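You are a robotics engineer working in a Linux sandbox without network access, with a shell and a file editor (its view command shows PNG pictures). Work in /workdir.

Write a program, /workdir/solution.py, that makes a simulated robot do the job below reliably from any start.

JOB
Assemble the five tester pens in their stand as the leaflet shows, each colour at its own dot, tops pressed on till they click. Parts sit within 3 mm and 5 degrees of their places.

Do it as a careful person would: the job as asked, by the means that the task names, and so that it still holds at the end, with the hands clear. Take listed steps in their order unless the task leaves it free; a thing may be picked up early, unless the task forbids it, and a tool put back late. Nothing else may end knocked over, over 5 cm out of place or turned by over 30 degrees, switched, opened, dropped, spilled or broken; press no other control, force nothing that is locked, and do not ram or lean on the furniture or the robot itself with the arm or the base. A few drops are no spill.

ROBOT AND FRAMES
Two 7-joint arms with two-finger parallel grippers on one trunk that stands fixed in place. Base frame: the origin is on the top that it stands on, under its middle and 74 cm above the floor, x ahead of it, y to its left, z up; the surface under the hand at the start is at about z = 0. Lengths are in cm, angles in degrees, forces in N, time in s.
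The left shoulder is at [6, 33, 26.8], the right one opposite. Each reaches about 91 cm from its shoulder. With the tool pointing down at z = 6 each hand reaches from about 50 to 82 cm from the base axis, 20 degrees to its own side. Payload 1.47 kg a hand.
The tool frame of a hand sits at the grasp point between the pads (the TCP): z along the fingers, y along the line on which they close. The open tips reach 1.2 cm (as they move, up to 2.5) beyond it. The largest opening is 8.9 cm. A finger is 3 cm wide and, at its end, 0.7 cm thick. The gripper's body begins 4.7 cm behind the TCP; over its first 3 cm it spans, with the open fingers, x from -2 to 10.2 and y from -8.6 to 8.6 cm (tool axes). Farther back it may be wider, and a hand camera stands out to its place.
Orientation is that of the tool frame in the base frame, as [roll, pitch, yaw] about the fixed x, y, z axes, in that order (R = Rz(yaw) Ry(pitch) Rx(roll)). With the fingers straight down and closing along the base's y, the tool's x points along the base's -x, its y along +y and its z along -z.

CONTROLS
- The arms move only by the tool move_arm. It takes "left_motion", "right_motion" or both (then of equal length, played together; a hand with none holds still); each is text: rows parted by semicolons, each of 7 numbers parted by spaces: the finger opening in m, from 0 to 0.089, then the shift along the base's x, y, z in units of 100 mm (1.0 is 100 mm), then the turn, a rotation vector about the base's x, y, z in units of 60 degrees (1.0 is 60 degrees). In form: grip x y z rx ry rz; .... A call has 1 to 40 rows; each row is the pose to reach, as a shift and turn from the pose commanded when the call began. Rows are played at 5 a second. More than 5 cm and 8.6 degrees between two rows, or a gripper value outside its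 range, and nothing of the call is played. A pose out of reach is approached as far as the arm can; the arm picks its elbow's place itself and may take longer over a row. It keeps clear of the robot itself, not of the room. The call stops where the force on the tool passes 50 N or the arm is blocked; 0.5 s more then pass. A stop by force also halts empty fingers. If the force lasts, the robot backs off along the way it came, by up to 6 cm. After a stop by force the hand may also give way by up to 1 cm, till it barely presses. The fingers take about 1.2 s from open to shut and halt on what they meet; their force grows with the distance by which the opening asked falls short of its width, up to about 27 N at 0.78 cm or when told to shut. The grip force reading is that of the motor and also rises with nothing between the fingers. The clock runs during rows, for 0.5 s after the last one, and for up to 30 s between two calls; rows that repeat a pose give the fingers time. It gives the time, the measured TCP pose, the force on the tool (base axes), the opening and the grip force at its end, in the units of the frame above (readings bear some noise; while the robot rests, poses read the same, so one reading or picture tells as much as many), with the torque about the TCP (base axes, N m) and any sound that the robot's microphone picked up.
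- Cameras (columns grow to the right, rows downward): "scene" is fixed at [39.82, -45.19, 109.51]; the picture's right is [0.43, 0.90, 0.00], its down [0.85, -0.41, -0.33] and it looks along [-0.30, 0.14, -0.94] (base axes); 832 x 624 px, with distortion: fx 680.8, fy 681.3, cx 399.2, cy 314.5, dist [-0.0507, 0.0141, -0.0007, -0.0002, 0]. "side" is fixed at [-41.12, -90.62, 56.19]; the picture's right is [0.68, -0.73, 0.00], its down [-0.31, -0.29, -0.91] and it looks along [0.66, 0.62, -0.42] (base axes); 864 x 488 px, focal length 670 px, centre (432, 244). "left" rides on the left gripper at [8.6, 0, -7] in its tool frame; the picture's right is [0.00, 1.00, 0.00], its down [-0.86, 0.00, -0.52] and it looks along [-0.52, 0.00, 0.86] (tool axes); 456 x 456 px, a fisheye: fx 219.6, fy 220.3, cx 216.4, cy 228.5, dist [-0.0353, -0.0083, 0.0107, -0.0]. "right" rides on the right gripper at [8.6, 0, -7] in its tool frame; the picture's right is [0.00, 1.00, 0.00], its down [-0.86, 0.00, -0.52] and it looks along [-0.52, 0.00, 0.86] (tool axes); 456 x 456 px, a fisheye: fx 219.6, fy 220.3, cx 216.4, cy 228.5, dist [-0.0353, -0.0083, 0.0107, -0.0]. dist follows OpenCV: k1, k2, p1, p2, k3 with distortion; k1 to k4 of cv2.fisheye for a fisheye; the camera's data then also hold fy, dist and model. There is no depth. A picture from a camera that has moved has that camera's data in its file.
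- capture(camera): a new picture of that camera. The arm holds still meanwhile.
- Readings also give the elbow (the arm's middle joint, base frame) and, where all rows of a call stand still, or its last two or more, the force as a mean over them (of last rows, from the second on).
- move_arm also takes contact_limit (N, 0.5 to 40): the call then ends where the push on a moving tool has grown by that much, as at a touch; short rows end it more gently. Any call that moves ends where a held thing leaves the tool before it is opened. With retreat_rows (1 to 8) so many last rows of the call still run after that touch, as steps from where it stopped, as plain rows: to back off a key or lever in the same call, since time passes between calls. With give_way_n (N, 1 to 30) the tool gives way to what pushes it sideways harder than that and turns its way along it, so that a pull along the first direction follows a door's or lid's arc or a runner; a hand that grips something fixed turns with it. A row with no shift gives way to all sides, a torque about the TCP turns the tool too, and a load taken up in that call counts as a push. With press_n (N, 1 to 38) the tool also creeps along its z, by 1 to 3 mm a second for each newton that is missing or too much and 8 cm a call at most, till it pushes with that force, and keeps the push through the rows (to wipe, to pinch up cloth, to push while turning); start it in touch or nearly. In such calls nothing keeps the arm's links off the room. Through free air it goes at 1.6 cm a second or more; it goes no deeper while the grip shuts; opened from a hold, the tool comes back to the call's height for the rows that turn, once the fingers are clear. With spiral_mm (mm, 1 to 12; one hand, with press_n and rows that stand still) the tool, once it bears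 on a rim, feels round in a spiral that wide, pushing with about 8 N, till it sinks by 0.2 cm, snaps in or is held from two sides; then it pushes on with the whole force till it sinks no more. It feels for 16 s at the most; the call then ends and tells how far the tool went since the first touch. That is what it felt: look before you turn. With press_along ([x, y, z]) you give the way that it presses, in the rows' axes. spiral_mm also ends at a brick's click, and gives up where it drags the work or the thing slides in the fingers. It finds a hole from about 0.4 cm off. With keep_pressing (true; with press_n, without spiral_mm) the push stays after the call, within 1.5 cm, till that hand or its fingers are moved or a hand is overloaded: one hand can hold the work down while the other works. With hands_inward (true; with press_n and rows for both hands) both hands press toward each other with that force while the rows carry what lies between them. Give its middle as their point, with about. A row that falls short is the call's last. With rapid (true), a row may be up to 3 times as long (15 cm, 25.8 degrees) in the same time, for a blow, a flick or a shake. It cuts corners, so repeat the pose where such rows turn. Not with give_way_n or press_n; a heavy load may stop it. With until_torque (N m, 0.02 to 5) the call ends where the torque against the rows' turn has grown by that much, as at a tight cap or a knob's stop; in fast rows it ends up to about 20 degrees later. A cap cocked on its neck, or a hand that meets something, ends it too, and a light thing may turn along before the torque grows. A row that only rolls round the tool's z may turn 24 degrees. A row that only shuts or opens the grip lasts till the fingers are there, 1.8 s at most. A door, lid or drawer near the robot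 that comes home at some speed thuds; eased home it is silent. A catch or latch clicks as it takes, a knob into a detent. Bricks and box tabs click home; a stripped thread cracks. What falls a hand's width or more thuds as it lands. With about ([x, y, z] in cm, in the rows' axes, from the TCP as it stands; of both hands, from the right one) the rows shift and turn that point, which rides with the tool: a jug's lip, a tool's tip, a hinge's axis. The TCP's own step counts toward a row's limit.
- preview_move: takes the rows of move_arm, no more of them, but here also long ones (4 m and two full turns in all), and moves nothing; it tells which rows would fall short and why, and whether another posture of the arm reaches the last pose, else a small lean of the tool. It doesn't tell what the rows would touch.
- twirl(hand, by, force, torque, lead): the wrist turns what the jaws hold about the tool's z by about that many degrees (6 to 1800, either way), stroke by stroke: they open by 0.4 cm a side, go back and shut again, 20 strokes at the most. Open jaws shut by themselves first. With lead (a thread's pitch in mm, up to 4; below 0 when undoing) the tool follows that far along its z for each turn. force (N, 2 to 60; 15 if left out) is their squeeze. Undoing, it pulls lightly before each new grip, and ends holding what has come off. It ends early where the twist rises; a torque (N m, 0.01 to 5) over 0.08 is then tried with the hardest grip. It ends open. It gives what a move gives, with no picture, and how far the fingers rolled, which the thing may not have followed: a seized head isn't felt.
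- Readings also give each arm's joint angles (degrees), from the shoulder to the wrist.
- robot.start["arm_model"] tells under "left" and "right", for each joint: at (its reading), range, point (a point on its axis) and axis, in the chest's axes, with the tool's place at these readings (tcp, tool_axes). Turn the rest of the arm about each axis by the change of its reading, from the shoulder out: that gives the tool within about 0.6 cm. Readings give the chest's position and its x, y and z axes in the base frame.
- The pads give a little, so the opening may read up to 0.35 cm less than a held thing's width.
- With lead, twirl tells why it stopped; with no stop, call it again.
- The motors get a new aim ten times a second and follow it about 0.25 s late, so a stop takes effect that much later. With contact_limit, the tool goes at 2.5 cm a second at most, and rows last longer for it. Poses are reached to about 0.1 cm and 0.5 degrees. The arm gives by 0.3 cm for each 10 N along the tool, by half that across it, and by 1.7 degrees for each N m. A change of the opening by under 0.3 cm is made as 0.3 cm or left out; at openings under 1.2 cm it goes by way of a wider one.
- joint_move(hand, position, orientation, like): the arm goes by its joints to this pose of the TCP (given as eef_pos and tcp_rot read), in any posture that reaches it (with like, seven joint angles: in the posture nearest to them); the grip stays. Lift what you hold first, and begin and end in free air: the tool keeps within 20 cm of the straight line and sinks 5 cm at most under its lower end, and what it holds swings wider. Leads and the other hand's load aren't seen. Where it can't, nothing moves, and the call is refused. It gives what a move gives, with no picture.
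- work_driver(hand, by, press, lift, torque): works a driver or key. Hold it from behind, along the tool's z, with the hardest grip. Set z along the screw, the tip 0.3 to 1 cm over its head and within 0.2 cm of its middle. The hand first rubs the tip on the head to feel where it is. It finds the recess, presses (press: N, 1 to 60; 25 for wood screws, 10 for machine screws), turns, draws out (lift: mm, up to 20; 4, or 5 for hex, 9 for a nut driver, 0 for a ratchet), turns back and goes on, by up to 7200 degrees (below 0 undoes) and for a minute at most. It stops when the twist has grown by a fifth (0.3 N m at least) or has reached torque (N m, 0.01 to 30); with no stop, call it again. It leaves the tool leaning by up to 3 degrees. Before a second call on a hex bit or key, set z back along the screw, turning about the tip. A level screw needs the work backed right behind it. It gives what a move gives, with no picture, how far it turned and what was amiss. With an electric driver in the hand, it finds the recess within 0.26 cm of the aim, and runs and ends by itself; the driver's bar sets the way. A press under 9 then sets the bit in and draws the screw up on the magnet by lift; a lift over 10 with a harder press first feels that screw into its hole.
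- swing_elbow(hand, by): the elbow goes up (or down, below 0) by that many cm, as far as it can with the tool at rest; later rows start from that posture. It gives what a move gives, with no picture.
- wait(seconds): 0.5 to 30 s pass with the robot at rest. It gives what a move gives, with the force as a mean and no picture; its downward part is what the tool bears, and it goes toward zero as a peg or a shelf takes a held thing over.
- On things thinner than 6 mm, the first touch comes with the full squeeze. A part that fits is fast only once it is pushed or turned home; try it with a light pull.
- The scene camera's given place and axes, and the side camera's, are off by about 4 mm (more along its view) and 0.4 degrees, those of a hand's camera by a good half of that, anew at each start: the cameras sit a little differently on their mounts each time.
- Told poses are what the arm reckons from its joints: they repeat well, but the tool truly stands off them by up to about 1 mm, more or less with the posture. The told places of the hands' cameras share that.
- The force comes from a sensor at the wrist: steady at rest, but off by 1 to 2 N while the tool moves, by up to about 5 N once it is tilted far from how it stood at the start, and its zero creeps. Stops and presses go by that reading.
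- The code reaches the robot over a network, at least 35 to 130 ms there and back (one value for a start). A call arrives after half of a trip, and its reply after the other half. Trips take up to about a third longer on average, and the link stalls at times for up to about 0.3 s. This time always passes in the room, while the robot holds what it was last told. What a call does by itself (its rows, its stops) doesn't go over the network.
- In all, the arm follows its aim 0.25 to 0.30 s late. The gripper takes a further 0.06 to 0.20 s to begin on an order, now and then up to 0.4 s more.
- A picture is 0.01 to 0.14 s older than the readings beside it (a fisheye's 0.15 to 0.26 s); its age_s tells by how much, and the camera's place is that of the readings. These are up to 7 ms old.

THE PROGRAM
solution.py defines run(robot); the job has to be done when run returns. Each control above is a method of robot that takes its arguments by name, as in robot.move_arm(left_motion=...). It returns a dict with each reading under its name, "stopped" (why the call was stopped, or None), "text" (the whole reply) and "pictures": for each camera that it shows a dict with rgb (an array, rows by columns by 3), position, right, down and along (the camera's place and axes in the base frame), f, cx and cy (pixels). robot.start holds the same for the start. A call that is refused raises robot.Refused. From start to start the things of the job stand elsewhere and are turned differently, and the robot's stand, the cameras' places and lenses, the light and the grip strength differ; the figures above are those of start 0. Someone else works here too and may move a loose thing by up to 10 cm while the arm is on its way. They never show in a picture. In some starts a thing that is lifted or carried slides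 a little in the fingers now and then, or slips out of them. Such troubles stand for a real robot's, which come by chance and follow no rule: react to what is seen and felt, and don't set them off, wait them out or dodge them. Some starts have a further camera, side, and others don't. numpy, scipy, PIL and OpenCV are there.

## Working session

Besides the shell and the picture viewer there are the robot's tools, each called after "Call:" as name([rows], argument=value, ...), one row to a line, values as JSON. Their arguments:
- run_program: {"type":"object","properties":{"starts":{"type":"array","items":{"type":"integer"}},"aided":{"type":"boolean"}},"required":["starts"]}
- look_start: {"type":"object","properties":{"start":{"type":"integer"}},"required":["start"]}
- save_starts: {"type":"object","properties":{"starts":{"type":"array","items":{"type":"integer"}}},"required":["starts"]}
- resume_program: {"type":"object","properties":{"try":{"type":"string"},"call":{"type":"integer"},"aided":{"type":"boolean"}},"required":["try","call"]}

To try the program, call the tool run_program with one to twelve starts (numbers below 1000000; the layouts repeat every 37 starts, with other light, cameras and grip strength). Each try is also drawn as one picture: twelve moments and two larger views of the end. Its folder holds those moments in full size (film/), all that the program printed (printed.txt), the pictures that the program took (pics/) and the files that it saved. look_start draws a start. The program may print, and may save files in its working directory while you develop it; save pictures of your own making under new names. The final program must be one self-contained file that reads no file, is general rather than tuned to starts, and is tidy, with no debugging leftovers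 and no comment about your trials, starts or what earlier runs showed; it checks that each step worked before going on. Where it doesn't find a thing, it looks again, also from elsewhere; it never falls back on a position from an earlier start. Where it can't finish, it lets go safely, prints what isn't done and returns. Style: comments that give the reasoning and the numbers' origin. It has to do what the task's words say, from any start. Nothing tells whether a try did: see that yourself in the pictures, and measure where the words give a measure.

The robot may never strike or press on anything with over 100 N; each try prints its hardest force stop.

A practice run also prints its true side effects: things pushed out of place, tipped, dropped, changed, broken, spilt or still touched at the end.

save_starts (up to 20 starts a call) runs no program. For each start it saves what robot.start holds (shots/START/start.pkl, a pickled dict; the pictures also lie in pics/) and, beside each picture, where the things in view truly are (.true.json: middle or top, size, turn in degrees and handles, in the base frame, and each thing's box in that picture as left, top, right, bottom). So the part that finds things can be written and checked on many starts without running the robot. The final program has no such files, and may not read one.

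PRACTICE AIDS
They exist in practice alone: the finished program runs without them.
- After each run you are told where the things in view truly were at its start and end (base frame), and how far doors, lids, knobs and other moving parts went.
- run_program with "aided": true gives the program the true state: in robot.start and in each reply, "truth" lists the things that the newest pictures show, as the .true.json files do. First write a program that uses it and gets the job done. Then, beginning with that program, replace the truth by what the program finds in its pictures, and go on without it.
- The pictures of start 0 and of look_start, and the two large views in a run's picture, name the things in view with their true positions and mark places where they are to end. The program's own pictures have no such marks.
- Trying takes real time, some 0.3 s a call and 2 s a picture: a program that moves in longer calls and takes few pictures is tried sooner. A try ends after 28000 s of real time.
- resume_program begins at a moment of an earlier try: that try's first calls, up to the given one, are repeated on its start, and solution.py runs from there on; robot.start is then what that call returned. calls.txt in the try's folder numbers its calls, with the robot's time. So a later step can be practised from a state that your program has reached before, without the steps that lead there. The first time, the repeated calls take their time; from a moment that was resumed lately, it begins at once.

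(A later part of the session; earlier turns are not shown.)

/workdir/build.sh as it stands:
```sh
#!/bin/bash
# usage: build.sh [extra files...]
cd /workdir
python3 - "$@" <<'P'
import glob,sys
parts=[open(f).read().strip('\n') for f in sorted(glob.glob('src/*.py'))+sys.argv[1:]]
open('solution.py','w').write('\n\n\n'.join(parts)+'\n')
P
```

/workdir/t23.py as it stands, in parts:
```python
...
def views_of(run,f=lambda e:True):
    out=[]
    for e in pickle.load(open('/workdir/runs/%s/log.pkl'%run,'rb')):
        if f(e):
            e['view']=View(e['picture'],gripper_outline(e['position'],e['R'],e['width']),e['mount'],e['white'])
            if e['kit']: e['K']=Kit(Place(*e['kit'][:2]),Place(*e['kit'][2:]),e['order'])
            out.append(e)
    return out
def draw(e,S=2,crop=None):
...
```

```bash
cd /workdir && cat src/85_job.py src/90_run.py dbg.py
```

```text
# ---------------------------------------------------------------- the job

# Where to feel next for an opening that was missed, in steps along the pads (x) and across them (y). The pads centre
# a part across themselves, so most of the doubt lies along them.
PROBES = ((0, 0), (1, 0), (-1, 0), (0.5, 0.85), (-0.5, -0.85), (-0.5, 0.85), (0.5, -0.85), (2, 0), (-2, 0),
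          (1.5, 0.85), (-1.5, -0.85), (-1.5, 0.85), (1.5, -0.85), (0, 1.7), (0, -1.7), (3, 0), (-3, 0))
PROBE_STEP = {'barrel': 0.5, 'refill': 0.4, 'top': 0.28}
# A part is given up after this many failed steps.
PATIENCE = 8


class Job(Handling):
    def feel(self, hand, rim, depth, step):
        """Lowers the held part from over the rim until it touches. Gives how deep its tip got and whether it touched."""
        hand.aim(hand.held.tip, rim + 0.6 * UP)
        reply = hand.shift(-(depth + 0.6) * UP, step=step, contact_limit=2.5)
        self.check_grip(hand)
        return rim[2] - hand.load.tip[2], bool(reply['stopped'])

    def press(self, hand, forces):
        """Whether a top clicked home. That takes about 14 N."""
        for force in forces:
            if 'snap' not in hand.heard:
                hand.shift(np.zeros(3), rest=8, press_n=force, press_along=[0, 0, -1])
        return 'snap' in hand.heard

    def insert(self, hand):
        """Feels for the opening and takes the held part into it."""
        kind, colour = hand.held.key
        across = unit(hand.R[:, 1] * [1, 1, 0])
        steps = PROBE_STEP[kind] * np.array([np.cross(UP, across), across])
        for probe in PROBES:
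            rim = self.kit.hole(colour) + RIM[kind] * UP + probe @ steps
            if kind == 'barrel':
                if self.feel(hand, rim, DEPTH[kind], 0.4)[0] > 0.9:
                    return
            elif kind == 'refill':
                # Beside the barrel the refill would come down on the stand, 7.4 cm below the rim.
                if self.feel(hand, rim, DEPTH[kind], 0.4)[0] > 8:
                    return
            else:
                depth, touched = self.feel(hand, rim, DEPTH[kind] + 0.6, 0.1)
                if touched and depth > 0.35:
                    return
            hand.shift((rim[2] + 0.6 - hand.load.tip[2]) * UP, step=1.5)
        self.upright.discard(colour)
        raise Trouble('the %s found no way in' % hand.held.name)

    def carry(self, hand, width):
        """Brings the held part over its place, and gives the tool's pose for it at full depth."""
        return self.visit(easiest(self.fittings(hand, hand.held, width)), 'stand with the ' + hand.held.name)[1]

    def fit(self, key, bound):
        kind, colour = key
        option = self.plan(self.parts[key], square_holds(self.parts[key]), True, bound)
        if not option:
            return False
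        hand, width = option.hand, option.hold.width
        self.take(option)
        goal = self.carry(hand, width)
        if not self.unmoved(self.stand_in(hand.look())):
            self.find_stand_again([hand])
            goal = self.carry(hand, width)
        hand.reach(goal.position + (DEPTH[kind] + 0.6) * UP, goal.R, contact_limit=6)
        self.insert(hand)
        clicked = kind == 'top' and self.press(hand, (15, 19))
        if kind == 'barrel':
            # Its shoulder catches on the hole's edge while it is gripped; it slides home between loosened pads.
            hand.set_opening(width + 0.3)
        elif kind == 'top':
            hand.shift(0.3 * UP)
        self.let_go(hand, self.kit.fitted(*key), width + 0.8, 7)
        self.fitted.add(key)
        self.unsure.discard(key)
        if kind == 'top' and not clicked:
            self.push_home(key)
        if kind != 'refill' and self.rise_of(key, [hand.look()]) != 0:
            self.confirm(key)
        return True

    def confirm(self, key):
        """Looks at a fitted part from the side. One that stands proud is pushed home; one that isn't there is
        sought, to be fitted again."""
        seat = self.kit.fitted(*key)
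        for _ in range(3):
            views = [view for side in (0.6, -0.6) for view in self.look_at(
                seat.at(seat.length - 2), 20, self.kit.stand.axes @ [side, 0.2, -1])]
            rise = self.rise_of(key, views)
            if not rise:
                break
            self.push_home(key)
        if rise is None:
            self.fitted.discard(key)
            self.last_seen[key] = self.parts.pop(key).centre
            raise Trouble('the %s is not in its place' % seat.name)

    def from_above(self, colour, height, sides, opening):
        """Brings a hand over a pen, for its fingertips to come straight down to that height over the stand."""
        position = self.kit.hole(colour) + (height + finger_reach(opening)) * UP
        holds = [Hold(None, position, tool_axes(-UP, side), opening, opening, 0) for side in sides]
        return self.visit(easiest(self.options(self.hands, holds, 5, self.obstacles(*pen(colour)))), colour + ' pen')

    def push_home(self, key):
        """Presses a part into its seat with the shut fingertips, for when it stuck or slid between the pads."""
        kind, colour = key
        hand, hold = self.from_above(colour, SEAT[kind] + SHAPES[kind][-1][1] + 2.5, heading(np.arange(4) * 90), 0)
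        hand.heard = ''
        self.lower(hand, hold)
        if hand.shift(-2.8 * UP, step=0.2, contact_limit=2.5)['stopped']:
            self.press(hand, (16, 22) if kind == 'top' else (5,))
        hand.shift(5 * UP)

    def straighten(self, colour):
        """A barrel may lean by 5 degrees in its hole, 0.8 cm at the rim, and is too clear to see which way.
        Closing the fingers on its rim, across the row and then along it, stands it up."""
        width = 2 * SHAPES['barrel'][-1][2]
        for side in self.kit.stand.axes.T[1::-1]:
            hand, hold = self.from_above(colour, RIM['top'] - 1.2, (side, -side), width + 2.1)
            self.lower(hand, hold)
            hand.set_opening(width - 0.4)
            found = hand.width > width - 0.25
            hand.set_opening(width + 1)
            hand.shift(5 * UP)
            if not found:
                self.find_stand_again()
                self.confirm(('barrel', colour))
                raise Trouble('the fingers missed the %s barrel' % colour)
        self.upright.add(colour)

    def recover(self):
        """Gets the hands clear and empty. What a hand holds goes back where it lay, or else to a free spot."""
        for hand in self.hands:
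            if hand.position[2] < 20:
                hand.shift(min(20 - hand.position[2], HOVER) * UP, contact_limit=8)
            for release in (self.put_back, self.lay_down) * 2:
                try:
                    self.check_grip(hand)
                    if hand.held:
                        release(hand)
                except Trouble as trouble:
                    print('Setback:', trouble)

    def pending(self):
        """The parts to fit next: all barrels, then all refills, then all tops, as the leaflet has it."""
        colours = self.kit.order
        for kind in SHAPES:
            keys = [(kind, colour) for colour in colours]
            todo = [key for key in keys if key not in self.fitted and self.setbacks[key] < PATIENCE]
            if todo:
                return sorted(todo, key=lambda key: int(self.setbacks[key]))
            colours = [key[1] for key in keys if key in self.fitted]
        return []

    def steps(self, todo):
        """What could be done next, in order of preference. Parts that can be taken as they lie go first, which
        makes room for the rest."""
        if self.doubtful:
            yield lambda key: self.review() or True, todo[0]
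        for key in todo[::-1]:
            if key[0] != 'barrel' and key[1] not in self.upright:
                yield lambda key: self.straighten(key[1]) or True, key
        for key in todo:
            if key in self.unsure or key not in self.parts:
                yield lambda key: self.inspect(key) or True, key
        sure, any_way = ([functools.partial(step, bound=bound) for step in (self.fit, self.move_out)] for bound in (9, 30))
        near, far = (functools.partial(self.slide_board, within=within) for within in (15, 24))
        yield from itertools.product([*sure, near, self.sweep, *any_way, far], todo)

    def advance(self, todo):
        for step, key in self.steps(todo):
            self.aimed = []
            try:
                if step(key):
                    self.setbacks[key] += 0.25 * (key not in self.fitted and bool(self.aimed))
                    return
            except Trouble as trouble:
                print('Setback:', trouble)
                self.setbacks[key] += 1
                self.shunned += self.aimed
                self.unsure.add(key)
                self.recover()
                return
        self.setbacks.update(todo * 2)
        self.unsure.update(todo)

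    def work(self):
        self.survey()
        while self.pending():
            self.advance(self.pending())

    def leave(self):
        """Opens the fingers low over the table if a part could not be set down, and draws both arms back."""
        for hand in self.hands:
            if hand.held:
                hand.shift(-min(hand.position[2], 24) * UP, step=0.7, contact_limit=2.5)
                self.let_go(hand, hand.load, hand.width + 1, HOVER)
            if not hand.parked:
                hand.travel(Hand.REST, self.obstacles())
def run(robot):
    job = Job(robot)
    for stage in (job.work, job.leave):
        try:
            stage()
        except (Trouble, robot.Refused) as trouble:
            print('Stopped:', trouble)
    missing = ['%s %s' % key[::-1] for key in PARTS if key not in job.fitted]
    print('Not fitted: ' + ', '.join(missing) if missing else 'All five pens are assembled.')
import pickle,time,traceback,inspect
np.set_printoptions(precision=2,suppress=True,linewidth=170)
class Spy:
    def __init__(s,r): s.r=r; s.start=r.start; s.Refused=r.Refused; s.log=[]; s.n=0; s.truth={}; s.v=False; s.last=None; s.all=[]
    def __getattr__(s,name):
        def f(**k):
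            s.n+=1
            try: L=getattr(s.r,name)(**k)
            except s.r.Refused as e:
                h=[h for h in JOB.hands if h.side==k.get('hand')]
                s.all.append('#%d REFUSED %s %s'%(s.n,np.round(k.get('like',0)),e));print('  #%d'%s.n,'REFUSED',k.get('hand'),'' if h else str(e)[:150]);raise
            if name=='capture': s.truth={t['name'].replace('pen ','').replace('bare ',''):t for t in L.get('truth',[])}
            elif name!='wait':
                h=k.get('hand') or ('left' if 'left_motion' in k else 'right')
                ex=[l for l in L['text'].split('\n') if not l.startswith(('left_','right_','chest','time','head','left joints','right joints'))]
                s.last=' '.join(map(str,['  #%d'%s.n,name[:4],h[0],L[h+'_eef_pos'],'F',L[h+'_force'],'w',L[h+'_width'],[e[:110] for e in ex]]))
                s.all.append(s.last+' '+inspect.stack()[2].function+' '+inspect.stack()[3].function+' '+str(L[h+'_joint angles']))
                if name=='joint_move' and np.abs(np.array(L[h+'_joint angles'])-k['like']).max()>12: print('  #%d other posture'%s.n,np.round(k['like']),np.round(L[h+'_joint angles']))
                if s.v or [l for l in ex if l!='heard: snap' and 'changed by as much' not in l]: print(s.last)
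            return L
        return f
def wrap(cls,name,after=None,before=None):
    old=getattr(cls,name)
    def f(self,*a,**k):
        if before: before(self,*a,**k)
        r=old(self,*a,**k)
        if after: after(self,r,*a,**k)
        return r
    setattr(cls,name,f)
def off(part):
    t=SPY.truth.get(part.name)
    return '?' if t is None else '%s tilt %d'%(np.array(t['centre'])-part.centre,t['tilt'])
def on_look(hand,view):
    tag=inspect.stack()[2].function
    SPY.log.append(dict(n=SPY.n,tag=tag,side=hand.side,picture=view.picture,position=hand.position,R=hand.R,width=hand.width,mount=hand.mount,white=hand.white,truth=SPY.truth,held=hand.held and (hand.held.key,hand.held.tip,hand.held.axis),
       parts={k:(p.tip,p.axis) for k,p in JOB.parts.items()},cur=CUR[0],order=JOB.kit and JOB.kit.order,kit=JOB.kit and (JOB.kit.board.origin.copy(),JOB.kit.board.yaw,JOB.kit.stand.origin.copy(),JOB.kit.stand.yaw)))
    if hand.held:
        t=SPY.truth.get(hand.held.name)
        if t:
            e=(np.array(t['centre'])-hand.load.centre)@hand.R
            if np.linalg.norm(e)>.33 or abs(t['tilt']-np.degrees(np.arccos(abs(hand.load.axis[2]))))>3: print('  #%d'%SPY.n,'HELD off',hand.held.name,e,'tilt',t['tilt'])
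    for k in JOB.fitted:
        p=JOB.parts[k];t=SPY.truth.get(p.name)
        if t and k[0]=='top' and not JOB.doubtful:
            bad=t['tilt']>1 or np.linalg.norm(np.array(t['centre'])-p.centre)>.33
            if bad!=(k in BAD): BAD.symmetric_difference_update([k]);print('  #%d'%SPY.n,'LEANS' if bad else 'straight',p.name,off(p))
CUR=[None];BAD=set();BEFORE={}
def on_take(job,o,**k):
    p=o.hold.part;CUR[0]=p.key;t=SPY.truth.get(p.name)
    if p.kind!='barrel' and not p.upright: print('#%d'%SPY.n,'take',*p.key,o.hand.side[0],np.array(o.hold.style),'c%.1f/%.0f'%(o.hold.cost,o.effort),'op %.1f'%o.hold.opening,off(p))
def on_glance(j,r,hand,p):
    t=SPY.truth.get(p.name)
    if r is None or t and np.linalg.norm(t['centre']-r.centre)>.3: print('  #%d GLANCE'%SPY.n,p.name,r and r.centre-p.centre,off(r or p))
def on_update(j,r,views,keys):
    for k in keys:
        a,b=BEFORE.get(k),j.parts.get(k)
        if a and b is None: print('  #%d LOST'%SPY.n,*k)
        elif a and len(BEFORE)>5 and SPY.truth.get(b.name) and np.linalg.norm(SPY.truth[b.name]['centre']-b.centre)>.35: print('  #%d WRONG'%SPY.n,*k,off(b))
def on_advance(j,todo):
    dump(j,todo[0][0])
    if todo[0][0]=='top' or sum(j.setbacks.values())>=1: dump(j,str(SPY.n))
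def hooks():
    wrap(Hand,'look',on_look);wrap(Job,'take',before=on_take);wrap(Job,'glance',on_glance)
    wrap(Job,'feel',lambda j,r,*a:FEEL.append('%.2f%s'%(r[0],'*' if r[1] else '')))
    wrap(Job,'insert',lambda j,r,*a:len(FEEL)>1 and print('  #%d feel'%SPY.n,CUR[0],*FEEL),lambda *a:FEEL.clear())
    wrap(Job,'press',lambda j,r,*a:r or print('  #%d NO SNAP'%SPY.n,CUR[0],*FEEL))
    wrap(Job,'survey',lambda j,r:len(j.parts)<15 and print('#%d'%SPY.n,'survey misses',[k for k in PARTS if k not in j.parts]))
    #wrap(Job,'find_stand_again',lambda j,r,*a:j.doubtful and print('  STAND',j.kit.stand.origin,'%.1f'%j.kit.stand.yaw,'board',j.kit.board.origin,'%.1f'%j.kit.board.yaw))
    for n in ('search','confirm','push_home'): wrap(Job,n,before=lambda j,k,n=n:print('  #%d'%SPY.n,n,*k))
    wrap(Job,'update',on_update,lambda j,*a:(BEFORE.clear(),BEFORE.update(j.parts)))
    wrap(Job,'advance',before=on_advance)
    wrap(Job,'push',lambda j,r,o,way,f:print('#%d'%SPY.n,'push',o.hand.side[0],np.array(o.hold.style),way[:2],'f',f,'c%.1f'%o.cost,'gone %.1f'%r))
    wrap(Job,'recover',before=lambda j:print(SPY.last[:90]))
    wrap(Job,'review',lambda j,r:print('  #%d review'%SPY.n,'stand',j.kit.stand.origin,'%.1f'%j.kit.stand.yaw,'board',j.kit.board.origin,'%.1f'%j.kit.board.yaw))
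    wrap(Job,'lay_down',before=lambda j,h:h.width>2 or print('  grip %.2f'%h.width))
DUMPED=set()
def dump(j,tag):
    if tag in DUMPED: return
    DUMPED.add(tag);tag=='top' and print('#%d'%SPY.n,'stage',tag)
    k=j.kit
    pickle.dump(dict(n=SPY.n,board=(k.board.origin,k.board.yaw),stand=(k.stand.origin,k.stand.yaw),order=k.order,parts={a:(p.tip,p.axis) for a,p in j.parts.items()},fitted=j.fitted,upright=j.upright,unsure=j.unsure,slid=j.board_slid,sob=(j.stand_on_board.origin,j.stand_on_board.yaw),doubtful=j.doubtful,last_seen=j.last_seen,
      hands=[(h.mount,h.white,h.opening) for h in j.hands],start={a:SPY.start[a] for a in ('arm_model','chest position')}),open('state_%s.pkl'%tag,'wb'))
def restore(robot,path):
    global SPY,JOB
    d=pickle.load(open(path,'rb'));SPY=Spy(robot);SPY.n=d['n'];SPY.start=dict(robot.start,**d['start']);hooks();j=JOB=Job(SPY)
    j.kit=Kit(Place(*d['board']),Place(*d['stand']),d['order']);j.parts={a:Part(*a,*v) for a,v in d['parts'].items()};j.fitted=d['fitted'];j.upright=d['upright'];j.unsure=d.get('unsure',set(j.parts)-j.fitted);j.board_slid=d.get('slid',0);j.stand_on_board=Place(*d.get('sob',d['stand']));j.doubtful=d.get('doubtful',False);j.last_seen=d.get('last_seen',{})
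    for h,(m,w,o) in zip(j.hands,d['hands']): h.mount,h.white,h.opening=m,w,o
    return j
def finish(f):
    try: f()
    except Exception: print(traceback.format_exc()[-900:])
    try: JOB.leave()
    except Exception: print(traceback.format_exc()[-500:])
    print('END missing',[k for k in PARTS if k not in JOB.fitted],'n',SPY.n,'cpu %d'%time.process_time())
    pickle.dump(SPY.log,open('log.pkl','wb'));open('all.txt','w').write('\n'.join(SPY.all))
FEEL=[]
def run(robot):
    global SPY,JOB
    SPY=Spy(robot);hooks();JOB=Job(SPY)
    finish(JOB.work)
```

```bash
cd /workdir && ./build.sh dbg.py && python3 -c "import solution"
```

```text
(no output)
```

Call:
run_program(starts=[7,12,1,3], aided=true)

```text
start 7: the program ran to its end; ended at 1400 s after 743 calls; force stops 0; side effects: none; picture: runs/039_start7/film.png
truly, at the start (base frame, cm): black pen barrel middle [21.9, 12.4, 2.7], turned -90.0 degrees; bare black refill middle [25.5, -31.3, 6.6], turned -90.0 degrees; blue pen barrel middle [21.9, 25.0, 2.7], turned -90.0 degrees; bare blue refill middle [25.5, -43.8, 6.6], turned -90.0 degrees; red pen barrel middle [21.9, 16.6, 2.7], turned -90.0 degrees; bare red refill middle [25.5, -35.4, 6.6], turned -90.0 degrees; green pen barrel middle [21.9, 8.2, 2.7], turned -90.0 degrees; bare green refill middle [25.5, -27.1, 6.6], turned -90.0 degrees; orange pen barrel middle [21.9, 20.8, 2.7], turned -90.0 degrees; bare orange refill middle [25.5, -39.6, 6.6], turned -90.0 degrees; black pen top middle [17.6, -35.5, 3.5], turned -90.0 degrees; blue pen top middle [22.8, -41.2, 1.5], turned -15.0 degrees; red pen top middle [22.3, -45.1, 1.5], turned -5.0 degrees; green pen top middle [17.6, -27.1, 3.5], turned -90.0 degrees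; orange pen top middle [15.0, -32.1, 1.5], turned -4.0 degrees; tester pen leaflet middle [43.4, -20.0, 13.3], turned -89.0 degrees
truly, at the end (base frame, cm): black pen barrel middle [23.1, -1.1, 7.4], turned 113.0 degrees; bare black refill middle [23.0, -1.1, 6.9], turned -96.0 degrees; blue pen barrel middle [23.3, -5.3, 7.4], turned 19.0 degrees; bare blue refill middle [23.3, -5.3, 6.9], turned -37.0 degrees; red pen barrel middle [23.4, -9.5, 7.4], turned 24.0 degrees; bare red refill middle [23.4, -9.5, 6.9], turned -55.0 degrees; green pen barrel middle [23.7, -13.7, 7.4], turned -109.0 degrees; bare green refill middle [23.7, -13.8, 6.9], turned -76.0 degrees; orange pen barrel middle [23.8, -17.9, 7.4], turned -132.0 degrees; bare orange refill middle [23.8, -17.9, 6.9], turned -53.0 degrees; black pen top middle [23.1, -1.1, 14.3], turned 153.0 degrees; blue pen top middle [23.3, -5.3, 14.3], turned -41.0 degrees; red pen top middle [23.4, -9.5, 14.3], turned 25.0 degrees; green pen top middle [23.7, -13.7, 14.3], turned -103.0 degrees; orange pen top middle [23.8, -17.9, 14.3], turned -108.0 degrees
#331 stage top
#415 push l [  5.  24.  90. -32.] [ 4.2  -0.01] f 15 c4.6 gone 3.7
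  #450 review stand [22.64 -9.52  5.95] 2.3 board [23.68 -9.45  0.94] 2.5
#508 take top orange l [ 0. 18.] c3.1/6 op 4.4 [-0.08 -0.09 -0.09] tilt 90
#530 take top orange l [  9. -10.] c1.2/4 op 4.4 [ 0.01 -0.06 -0.09] tilt 90
#554 take top orange r [0.  3.9 1. ] c0.6/6 op 2.3 [-0.07 -0.1  -0.09] tilt 90
#604 push r [ 8.5 14.  90.  -0.1] [ 0.15 -3.4 ] f 4 c2.9 gone 3.4
#610 take top red r [  9. -10.] c4.2/5 op 2.4 [ 0.05  0.05 -0.09] tilt 90
  grip 1.26
#636 take top red r [45.   2.3 -1. ] c0.8/6 op 2.3 [ 0.02 -0.01 -0.09] tilt 90
#666 take top blue r [0.  0.1] c0.7/3 op 2.7 [-0.02  0.04 -0.09] tilt 90
  grip 1.26
Setback: no free way for the right arm
  #679 move r [24.77, -43.08, 11.48] F [-0.2, -0.8, 1.0] w 1.26 []
#692 take top blue r [  0. -10.] c1.0/3 op 2.0 [ 0.07 -0.09 -0.09] tilt 90
  grip 1.26
#712 take top blue r [45.   2.3 -1. ] c0.8/6 op 2.3 [-0.    0.01 -0.09] tilt 90
END missing [] n 743 cpu 205

start 12: the program ran to its end; ended at 1251 s after 745 calls; force stops 0; side effects: none; picture: runs/039_start12/film.png
truly, at the start (base frame, cm): black pen barrel middle [26.9, 12.4, 2.7], turned -90.0 degrees; bare black refill middle [30.5, -31.3, 6.6], turned -90.0 degrees; blue pen barrel middle [26.9, 25.0, 2.7], turned -90.0 degrees; bare blue refill middle [30.5, -43.8, 6.6], turned -90.0 degrees; red pen barrel middle [26.9, 16.6, 2.7], turned -90.0 degrees; bare red refill middle [30.5, -35.4, 6.6], turned -90.0 degrees; green pen barrel middle [26.9, 8.2, 2.7], turned -90.0 degrees; bare green refill middle [30.5, -27.1, 6.6], turned -90.0 degrees; orange pen barrel middle [26.9, 20.8, 2.7], turned -90.0 degrees; bare orange refill middle [30.5, -39.6, 6.6], turned -90.0 degrees; black pen top middle [25.7, -33.8, 1.5], turned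 -29.0 degrees; blue pen top middle [27.1, -41.7, 1.5], turned 133.0 degrees; red pen top middle [27.6, -44.1, 1.5], turned 146.0 degrees; green pen top middle [22.6, -27.1, 3.5], turned -90.0 degrees; orange pen top middle [19.4, -31.9, 1.5], turned -36.0 degrees; tester pen leaflet middle [50.7, -21.4, 13.3], turned -90.0 degrees
truly, at the end (base frame, cm): black pen barrel middle [28.0, -1.1, 7.4], turned 162.0 degrees; bare black refill middle [28.0, -1.1, 6.9], turned -116.0 degrees; blue pen barrel middle [28.1, -5.3, 7.4], turned 25.0 degrees; bare blue refill middle [28.1, -5.3, 6.9], turned -31.0 degrees; red pen barrel middle [28.2, -9.5, 7.4], turned 23.0 degrees; bare red refill middle [28.2, -9.5, 6.9], turned -56.0 degrees; green pen barrel middle [28.5, -13.6, 7.4], turned -107.0 degrees; bare green refill middle [28.5, -13.6, 6.9], turned -73.0 degrees; orange pen barrel middle [28.7, -17.9, 7.4], turned -142.0 degrees; bare orange refill middle [28.7, -17.9, 6.9], turned -63.0 degrees; black pen top middle [28.0, -1.1, 14.3], turned 72.0 degrees; blue pen top middle [28.1, -5.3, 14.3], turned 26.0 degrees; red pen top middle [28.2, -9.5, 14.3], turned 165.0 degrees; green pen top middle [28.5, -13.6, 14.3], turned -73.0 degrees; orange pen top middle [28.7, -17.9, 14.3], turned -139.0 degrees
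#344 stage top
#393 take top black l [0.  0.1] c3.8/5 op 4.2 [ 0.14 -0.01 -0.09] tilt 90
  #403 other posture [ 65.  30.   3.  77. -15.  74.  40.] [ 66.  40.   6.  69. -13.  73.  52.]
  #403 join l [31.37, -26.89, 18.09] F [-0.3, 2.2, -4.3] w 0.0 ['stopped (left hand): the held thing left the tool; the commanded pose is now the measured one']
Setback: the left arm was stopped on its way
  #403 join l [31.37, -26.89, 18.09] F [-0.3, 2.2, -4.3] w 0.0 ['stopped (left hand): the 
Setback: the black top slipped from the fingers
  #404 search top black
#410 take top black l [  8. -10.] c0.6/1 op 2.0 [ 0.09 -0.04 -0.09] tilt 90
Setback: the fingers closed to 0.0 cm on the black top
  #421 move l [32.1, -23.02, 3.92] F [0.5, -0.2, 0.5] w 2.0 []
#428 take top black l [  9. -10.] c2.5/4 op 2.0 [ 0.01 -0.02 -0.09] tilt 90
  grip 1.24
#449 take top black l [30.   2.5 -1. ] c0.3/2 op 2.3 [ 0.15 -0.01 -0.09] tilt 90
#489 push l [  5.  24.  90. -18.] [4.2  0.01] f 15 c1.9 gone 3.5
  #519 review stand [27.47 -9.49  5.93] 2.4 board [28.44 -9.48  0.94] 2.5
#579 take top orange l [0.  0.1] c2.9/5 op 4.1 [-0.03 -0.05 -0.09] tilt 90
  grip 1.24
#601 take top orange l [22.   2.8 -1. ] c0.5/5 op 2.3 [ 0.15  0.09 -0.09] tilt 90
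  #621 HELD off orange top [0.04 0.1  0.1 ] tilt 94
#642 push r [ 8.5  0.  90.   0.1] [ 0.21 -4.9 ] f 4 c2.8 gone 4.8
#648 take top red r [  8. -10.] c4.0/4 op 2.8 [ 0.03  0.02 -0.09] tilt 90
  grip 1.24
#682 take top red r [30.   2.5 -1. ] c0.3/3 op 2.3 [-0.12  0.11 -0.09] tilt 90
#702 take top blue r [0.  0.1] c0.3/2 op 2.0 [ 0.08  0.07 -0.09] tilt 90
  grip 1.24
#720 take top blue r [22.   2.8 -1. ] c0.5/5 op 2.3 [-0.04  0.03 -0.09] tilt 90
END missing [] n 745 cpu 97

start 1: the program ran to its end; ended at 979 s after 565 calls; force stops 0; side effects: none; picture: runs/039_start1/film.png
truly, at the start (base frame, cm): black pen barrel middle [31.9, 17.4, 2.7], turned -90.0 degrees; bare black refill middle [35.5, -26.4, 6.6], turned -90.0 degrees; blue pen barrel middle [31.9, 30.0, 2.7], turned -90.0 degrees; bare blue refill middle [35.5, -38.8, 6.6], turned -90.0 degrees; red pen barrel middle [31.9, 21.6, 2.7], turned -90.0 degrees; bare red refill middle [35.5, -30.4, 6.6], turned -90.0 degrees; green pen barrel middle [31.9, 13.2, 2.7], turned -90.0 degrees; bare green refill middle [35.5, -22.2, 6.6], turned -90.0 degrees; orange pen barrel middle [31.9, 25.8, 2.7], turned -90.0 degrees; bare orange refill middle [35.5, -34.7, 6.6], turned -90.0 degrees; black pen top middle [27.6, -30.5, 3.5], turned -90.0 degrees; blue pen top middle [31.9, -32.9, 1.5], turned 69.0 degrees; red pen top middle [24.6, -39.7, 1.5], turned -24.0 degrees; green pen top middle [27.6, -22.1, 3.5], turned -90.0 degrees; orange pen top middle [27.6, -26.3, 3.5], turned -90.0 degrees; tester pen leaflet middle [57.9, 4.9, 13.3], turned -85.0 degrees
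truly, at the end (base frame, cm): black pen barrel middle [31.5, 3.9, 7.4], turned 156.0 degrees; bare black refill middle [31.5, 4.0, 6.9], turned -105.0 degrees; blue pen barrel middle [31.5, -0.4, 7.4], turned -108.0 degrees; bare blue refill middle [31.5, -0.4, 6.9], turned -9.0 degrees; red pen barrel middle [31.6, -4.5, 7.4], turned -113.0 degrees; bare red refill middle [31.6, -4.5, 6.9], turned -57.0 degrees; green pen barrel middle [31.7, -8.8, 7.4], turned -113.0 degrees; bare green refill middle [31.7, -8.8, 6.9], turned -80.0 degrees; orange pen barrel middle [31.6, -12.9, 7.4], turned -161.0 degrees; bare orange refill middle [31.6, -13.0, 6.9], turned -57.0 degrees; black pen top middle [31.5, 3.9, 14.3], turned -120.0 degrees; blue pen top middle [31.5, -0.4, 14.3], turned -176.0 degrees; red pen top middle [31.6, -4.5, 14.3], turned 138.0 degrees; green pen top middle [31.7, -8.8, 14.3], turned -45.0 degrees; orange pen top middle [31.6, -12.9, 14.3], turned -60.0 degrees
#358 stage top
#457 take top blue l [  5. -10.] c0.9/2 op 2.5 [-0.03 -0.03 -0.05] tilt 90
  grip 1.25
#477 take top blue l [22.   2.8 -1. ] c0.5/3 op 2.3 [ 0.07  0.02 -0.05] tilt 90
#503 take top red r [0.  0.1] c3.6/8 op 4.3 [-0.11  0.01 -0.05] tilt 90
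  #507 other posture [ 25. -49. -16. 121.  28.   2. -15.] [ 12. -46.  -9. 117.  59.   9. -38.]
#528 take top red r [22.   2.8 -1. ] c0.5/5 op 2.3 [-0.09 -0.03 -0.05] tilt 90
  #531 other posture [  29.  -77.  -45.  151.  121.   21. -123.] [   2.  -57.  -34.  155.  118.   48. -103.]
END missing [] n 565 cpu 90

start 3: the program ran to its end; ended at 1380 s after 913 calls; force stops 0; side effects: none; picture: runs/039_start3/film.png
truly, at the start (base frame, cm): black pen barrel middle [31.9, 7.4, 2.7], turned -90.0 degrees; bare black refill middle [35.5, -36.4, 6.6], turned -90.0 degrees; blue pen barrel middle [31.9, 20.0, 2.7], turned -90.0 degrees; bare blue refill middle [35.5, -48.8, 6.6], turned -90.0 degrees; red pen barrel middle [31.9, 11.6, 2.7], turned -90.0 degrees; bare red refill middle [35.5, -40.4, 6.6], turned -90.0 degrees; green pen barrel middle [31.9, 3.2, 2.7], turned -90.0 degrees; bare green refill middle [35.5, -32.2, 6.6], turned -90.0 degrees; orange pen barrel middle [31.9, 15.8, 2.7], turned -90.0 degrees; bare orange refill middle [35.5, -44.7, 6.6], turned -90.0 degrees; black pen top middle [31.0, -39.2, 1.5], turned -39.0 degrees; blue pen top middle [24.6, -49.4, 1.5], turned -28.0 degrees; red pen top middle [27.8, -54.4, 0.8], turned -119.0 degrees; green pen top middle [25.1, -29.5, 1.5], turned 160.0 degrees; orange pen top middle [27.6, -36.3, 3.5], turned -90.0 degrees; sign post middle [19.8, -86.7, 7.0], turned -90.0 degrees
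truly, at the end (base frame, cm): black pen barrel middle [31.7, -6.2, 7.4], turned -112.0 degrees; bare black refill middle [31.7, -6.2, 6.9], turned -34.0 degrees; blue pen barrel middle [31.7, -10.4, 7.4], turned -113.0 degrees; bare blue refill middle [31.7, -10.4, 6.9], turned -129.0 degrees; red pen barrel middle [31.7, -14.6, 7.4], turned -112.0 degrees; bare red refill middle [31.7, -14.6, 6.9], turned -34.0 degrees; green pen barrel middle [31.7, -18.7, 7.4], turned -112.0 degrees; bare green refill middle [31.7, -18.6, 6.9], turned -79.0 degrees; orange pen barrel middle [31.8, -22.9, 7.4], turned -112.0 degrees; bare orange refill middle [31.8, -22.9, 6.9], turned -59.0 degrees; black pen top middle [31.7, -6.2, 14.3], turned 131.0 degrees; blue pen top middle [31.7, -10.4, 14.3], turned 111.0 degrees; red pen top middle [31.7, -14.6, 14.3], turned -135.0 degrees; green pen top middle [31.7, -18.7, 14.3], turned -8.0 degrees; orange pen top middle [32.3, -22.9, 14.3], turned -90.0 degrees
p orange
  #448 search top orange
  #457 LOST top orange
  #457 search top orange
  #472 LOST top orange
Setback: the orange top does not show plainly
  #470 join r [37.45, -35.08, 10.3] F [-0.8, 0.4, -0.6] w 0.0 []
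  #473 search top orange
  #488 LOST top orange
  #488 search top orange
  #503 LOST top orange
  #503 search top orange
  #518 LOST top orange
Setback: the orange top does not show plainly
  #516 join r [37.46, -35.11, 10.37] F [-1.0, -0.2, -0.9] w 0.0 []
  #519 search top orange
  #534 LOST top orange
  #534 search top orange
  #549 LOST top orange
  #549 search top orange
  #564 LOST top orange
Setback: the orange top does not show plainly
  #562 join r [37.38, -34.84, 10.27] F [-1.0, 0.0, -0.9] w 0.0 []
  #565 search top orange
  #580 LOST top orange
  #580 search top orange
  #595 LOST top orange
  #595 search top orange
  #604 LOST top orange
Setback: the orange top does not show plainly
  #602 join r [38.41, -21.43, 15.26] F [-0.2, 0.0, -0.9] w 0.0 []
  #605 search top orange
  #614 LOST top orange
  #614 search top orange
  #629 LOST top orange
  #629 search top orange
  #644 LOST top orange
Setback: the orange top does not show plainly
  #642 join r [37.32, -34.87, 10.28] F [-0.9, 0.4, -1.2] w 0.0 []
  #645 search top orange
  #660 LOST top orange
  #660 search top orange
  #669 LOST top orange
  #669 search top orange
  #678 LOST top orange
Setback: the orange top does not show plainly
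  #676 join r [37.42, -34.99, 10.28] F [-0.5, -0.2, -0.7] w 0.0 []
#679 take top black r [ 0.  -0.1] c3.0/4 op 4.0 [ 0.04 -0.06 -0.07] tilt 90
  grip 1.23
#698 take top black r [22.   2.8 -1. ] c0.5/4 op 2.3 [ 0.04 -0.09 -0.07] tilt 90
#720 take top blue r [0.  0.1] c3.9/6 op 4.3 [-0.05  0.   -0.07] tilt 90
#742 take top blue r [22.   2.8 -1. ] c0.5/4 op 2.3 [ 0.03 -0.09 -0.07] tilt 90
#766 take top red r [  9. -10.] c0.6/2 op 2.1 [ 0.01 -0.06 -0.09] tilt 106
  grip 1.23
#785 take top red r [22.   2.8 -1. ] c0.5/4 op 2.3 [-0.04  0.02 -0.07] tilt 90
#810 take top green l [  5. -10.] c0.8/4 op 4.3 [ 0.01 -0.03 -0.07] tilt 90
#832 take top green l [38.   2.3 -1. ] c0.5/4 op 2.3 [-0.12  0.02 -0.07] tilt 90
Setback: the fingers closed to 0.4 cm on the green top
  #842 move l [18.5, -13.74, 3.03] F [0.3, -0.3, -0.2] w 2.31 []
#851 take top green l [ 9. 40.] c1.4/4 op 2.2 [-0.13 -0.01 -0.07] tilt 90
  grip 1.23
#872 take top green l [22.   2.8  1. ] c0.5/4 op 2.3 [-0.07  0.04 -0.07] tilt 90
  #905 confirm top green
END missing [('top', 'orange')] n 913 cpu 89
```

```bash
cd /workdir && head -40 runs/039_start3/printed.txt; cat t23.py; ls runs/039_start3 | head -30
```

```text
  #58 other posture [ 33.   0.   9. 131.  -0.  69.  -3.] [ 46.   0.  -4. 131.  -0.  69.  -3.]
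  #82 other posture [  -9.   -0.   28.  135.   10.   75. -166.] [   7.   -1.   12.  135.   10.   74. -166.]
  #89 other posture [  35.    1.   14.  133.  -37.   60. -119.] [  20.    1.   29.  133.  -37.   60. -119.]
#336 stage top
  #371 LEANS orange top [ 0.35  0.12 -0.03] tilt 2
  #371 confirm top orange
  #378 push_home top orange
  #385 NO SNAP ('top', 'orange') 0.67*
Setback: the orange top is not in its place
  #391 join r [36.56, -30.77, 22.28] F [-1.0, 0.5, -1.3] w 0.0 []
  #396 search top orange
  #408 LOST top orange
  #408 search top orange
  #423 LOST top orange
  #423 search top orange
  #438 LOST top orange
Setback: the orange top does not show plainly
  #436 join r [37.34, -34.89, 10.29] F [-0.4, 0.1, -1.0] w 0.0 []
  #439 search top orange
  #448 LOST top orange
  #448 search top orange
  #457 LOST top orange
  #457 search top orange
  #472 LOST top orange
Setback: the orange top does not show plainly
  #470 join r [37.45, -35.08, 10.3] F [-0.8, 0.4, -0.6] w 0.0 []
  #473 search top orange
  #488 LOST top orange
  #488 search top orange
  #503 LOST top orange
  #503 search top orange
  #518 LOST top orange
Setback: the orange top does not show plainly
  #516 join r [37.46, -35.11, 10.37] F [-1.0, -0.2, -0.9] w 0.0 []
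  #519 search top orange
  #534 LOST top orange
  #534 search top orange
  #549 LOST top orange
  #549 search top orange
  #564 LOST top orange
from t14 import *
def views_of(run,f=lambda e:True):
    out=[]
    for e in pickle.load(open('/workdir/runs/%s/log.pkl'%run,'rb')):
        if f(e):
            e['view']=View(e['picture'],gripper_outline(e['position'],e['R'],e['width']),e['mount'],e['white'])
            if e['kit']: e['K']=Kit(Place(*e['kit'][:2]),Place(*e['kit'][2:]),e['order'])
            out.append(e)
    return out
def draw(e,S=2,crop=None):
    v=e['view'];im=cv2.resize(np.ascontiguousarray(e['picture']['rgb'][...,::-1]),None,fx=S,fy=S,interpolation=cv2.INTER_CUBIC)
    for b in e['K'].wood+[e['K'].holder,e['K'].plate]:
        c=np.array([(1,1),(1,-1),(-1,-1),(-1,1),(1,1)])
        P=np.concatenate([b.centre+np.linspace(np.append(a,1)*b.half,np.append(d,1)*b.half,30)@b.axes.T for a,d in zip(c,c[1:])])
        for p in ((v.project(P[v.sees(P)])+.5)*S).astype(int): cv2.circle(im,p.tolist(),1,(255,0,255),-1)
    for k,(t,a) in e['parts'].items():
        P=Part(*k,t,a);P=P.at(np.array([0,P.length]))
        if v.sees(P).any() and k[0]=='top':
            p=((v.project(P)+.5)*S).astype(int);cv2.line(im,p[0].tolist(),p[1].tolist(),(255,255,0),1);cv2.circle(im,p[1].tolist(),3,(255,255,0),1)
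    cv2.putText(im,'%d %s'%(e['n'],e['tag']),(4,16),0,.6,(0,255,255))
    return im
if __name__=='__main__':
    ns=[int(a) for a in sys.argv[2:]]
    cv2.imwrite('v/a.png',np.hstack([draw(e) for e in views_of(sys.argv[1],lambda e:e['n'] in ns)]))
all.txt
calls.txt
film
film.png
log.pkl
pics
printed.txt
solution.py
state_225.pkl
state_239.pkl
state_257.pkl
state_282.pkl
state_300.pkl
state_318.pkl
state_336.pkl
state_341.pkl
state_344.pkl
state_347.pkl
state_351.pkl
state_393.pkl
state_396.pkl
state_439.pkl
state_473.pkl
state_519.pkl
state_565.pkl
state_605.pkl
state_645.pkl
state_679.pkl
state_695.pkl
state_698.pkl
```

```bash
cd /workdir && awk -F'#' '{n=$2+0} n>=351 && n<=396' runs/039_start3/all.txt | cut -c1-190; python3 - <<'P'
from t23 import *
E=views_of('039_start3',lambda e:351<=e['n']<=396)
print([(e['n'],e['tag'],e['truth'].get('orange top',{}).get('centre')) for e in E])
cv2.imwrite('v/a.png',np.vstack([np.hstack([draw(e,1) for e in E[:4]]),np.hstack([draw(e,1) for e in (E[4:8]+E[:4])[:4]])]))
P
```

```text
  #352 move r [30.43, -32.51, 10.3] F [-0.5, 0.0, -0.6] w 2.27 [] set_opening visit [52.4, -36.2, -59.3, 156.6, -23.9, 62.7, -132.4]
  #353 join r [28.58, -36.29, 13.63] F [-0.8, -0.1, -1.1] w 2.27 [] <genexpr> travel [60.1, -60.8, -61.3, 154.2, -43.3, 87.2, -144.6]
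  #356 move r [28.51, -36.23, 7.68] F [-0.6, -0.2, -1.0] w 2.27 [] reach lower [62.6, -56.3, -73.0, 158.3, -51.7, 76.9, -143.7]
  #357 move r [28.49, -36.29, 5.62] F [-0.7, -0.4, -1.0] w 2.27 [] lower take [64.6, -55.4, -78.2, 159.0, -55.5, 73.8, -142.7]
  #358 move r [28.49, -36.29, 5.62] F [-0.7, -0.2, -1.0] w 1.23 [] set_opening take [64.6, -55.4, -78.2, 159.0, -55.5, 73.8, -142.7]
  #359 move r [28.5, -36.3, 13.6] F [-0.7, -0.8, -1.1] w 1.23 [] take f [59.9, -60.5, -61.2, 154.3, -43.2, 87.2, -144.7]
  #360 join r [32.68, -22.78, 22.3] F [-0.1, -0.2, -1.1] w 1.23 [] <genexpr> travel [78.7, -40.8, -50.9, 138.1, -21.1, 84.0, -136.1]
  #363 move r [32.55, -23.11, 17.75] F [-0.9, -0.2, -1.3] w 1.23 [] reach fit [78.6, -39.0, -55.4, 143.7, -23.4, 76.3, -137.4]
  #364 move r [32.67, -22.88, 17.84] F [-0.2, -0.5, -1.1] w 1.23 [] aim feel [79.1, -38.6, -55.5, 143.4, -23.1, 76.2, -137.4]
  #365 move r [32.77, -22.82, 16.56] F [-0.6, -0.7, -0.1] w 1.23 ['stopped in row 16 (right hand): the force on the tool changed by as much as was asked; the commanded pose now '] feel f [79
  #366 move r [32.97, -22.77, 16.36] F [-1.8, -0.4, 14.8] w 1.23 ['heard: snap'] press f [79.9, -36.9, -57.8, 144.4, -23.4, 73.1, -138.2]
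  #367 move r [32.94, -22.82, 16.36] F [-1.1, -0.3, 7.8] w 1.23 [] fit advance [79.8, -37.0, -57.6, 144.5, -23.5, 73.2, -138.1]
  #368 move r [32.94, -22.81, 16.37] F [-0.5, -0.4, -1.3] w 2.16 [] set_opening let_go [79.8, -36.9, -57.6, 144.4, -23.5, 73.3, -138.1]
  #369 move r [32.72, -22.9, 23.02] F [-0.7, -0.3, -1.2] w 2.16 [] let_go fit [77.6, -40.4, -49.7, 137.3, -20.2, 84.9, -136.9]
  #372 join r [31.21, -23.5, 26.49] F [-0.7, -0.2, -0.6] w 2.16 [] <genexpr> travel [56.4, -64.3, -25.3, 156.2, -29.0, 72.5, -146.8]
  #375 join r [31.65, -27.2, 23.86] F [-0.4, 0.1, -0.7] w 2.16 [] <genexpr> travel [46.1, -39.6, -35.3, 142.9, -7.7, 81.0, -112.8]
  #376 join r [35.48, -30.61, 23.02] F [-0.4, -0.6, -1.1] w 2.16 [] <genexpr> travel [36.9, -15.0, -46.1, 129.8, 13.6, 89.0, -78.2]
  #379 move r [35.45, -30.58, 23.03] F [-0.4, -0.4, -1.0] w 0.0 [] set_opening visit [37.0, -15.2, -46.1, 129.8, 13.5, 88.9, -78.3]
  #380 join r [31.64, -22.92, 26.07] F [-0.7, -0.4, -1.1] w 0.0 [] <genexpr> travel [36.8, -41.7, -11.9, 146.1, -8.2, 75.2, -60.1]
  #381 move r [31.66, -22.91, 23.04] F [-0.6, -0.4, -0.8] w 0.0 [] reach lower [36.5, -40.9, -12.7, 150.5, -8.7, 70.0, -60.2]
  #382 move r [31.66, -22.92, 21.08] F [-0.5, -0.3, -1.0] w 0.0 [] lower push_home [36.3, -40.1, -13.1, 153.3, -9.1, 66.4, -60.3]
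  #383 move r [31.7, -22.91, 18.55] F [-0.6, -0.2, 0.1] w 0.0 ['stopped in row 15 (right hand): the force on the tool changed by as much as was asked; the commanded pose now '] push_home f [
  #384 move r [31.99, -22.76, 18.47] F [-0.9, 0.2, 16.2] w 0.0 [] press f [35.9, -38.3, -13.8, 156.9, -9.6, 60.2, -60.3]
  #385 move r [32.2, -22.72, 18.43] F [0.6, 0.4, 21.7] w 0.0 [] press f [35.9, -38.3, -13.8, 157.1, -9.7, 59.5, -60.3]
  #386 move r [31.64, -22.93, 22.0] F [-0.6, -0.2, -0.6] w 0.0 [] push_home f [36.0, -40.6, -12.6, 152.1, -8.7, 68.1, -60.4]
  #387 join r [31.44, -25.33, 26.24] F [-0.6, -0.4, -1.0] w 0.0 [] <genexpr> travel [37.5, -62.9, -20.4, 158.8, -14.9, 66.2, -149.3]
  #390 join r [32.65, -28.26, 24.21] F [-0.5, -0.1, -1.0] w 0.0 [] <genexpr> travel [29.8, -33.7, -27.2, 141.8, 2.1, 80.0, -123.4]
  #391 join r [36.56, -30.77, 22.28] F [-1.0, 0.5, -1.3] w 0.0 [] <genexpr> travel [24.4, -5.0, -35.9, 125.1, 18.6, 93.4, -97.4]
  #394 join r [29.38, -45.03, 10.27] F [-0.5, 0.0, -1.0] w 0.0 [] <genexpr> travel [3.9, -33.2, -46.7, 162.9, -9.5, 48.3, -104.5]
[(351, 'look_at', [27.6, -36.3, 3.5]), (355, 'glance', [27.6, -36.3, 3.5]), (362, 'fit', [31.7, -22.9, 20.1]), (371, 'fit', [32.0, -22.8, 14.3]), (374, 'look_at', [32.0, -22.8, 14.3]), (378, 'look_at', [32.0, -22.8, 14.3]), (389, 'look_at', [32.3, -22.9, 14.3]), (393, 'look_at', [32.3, -22.9, 14.3]), (396, 'look_at', [32.3, -22.9, 14.3])]
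```

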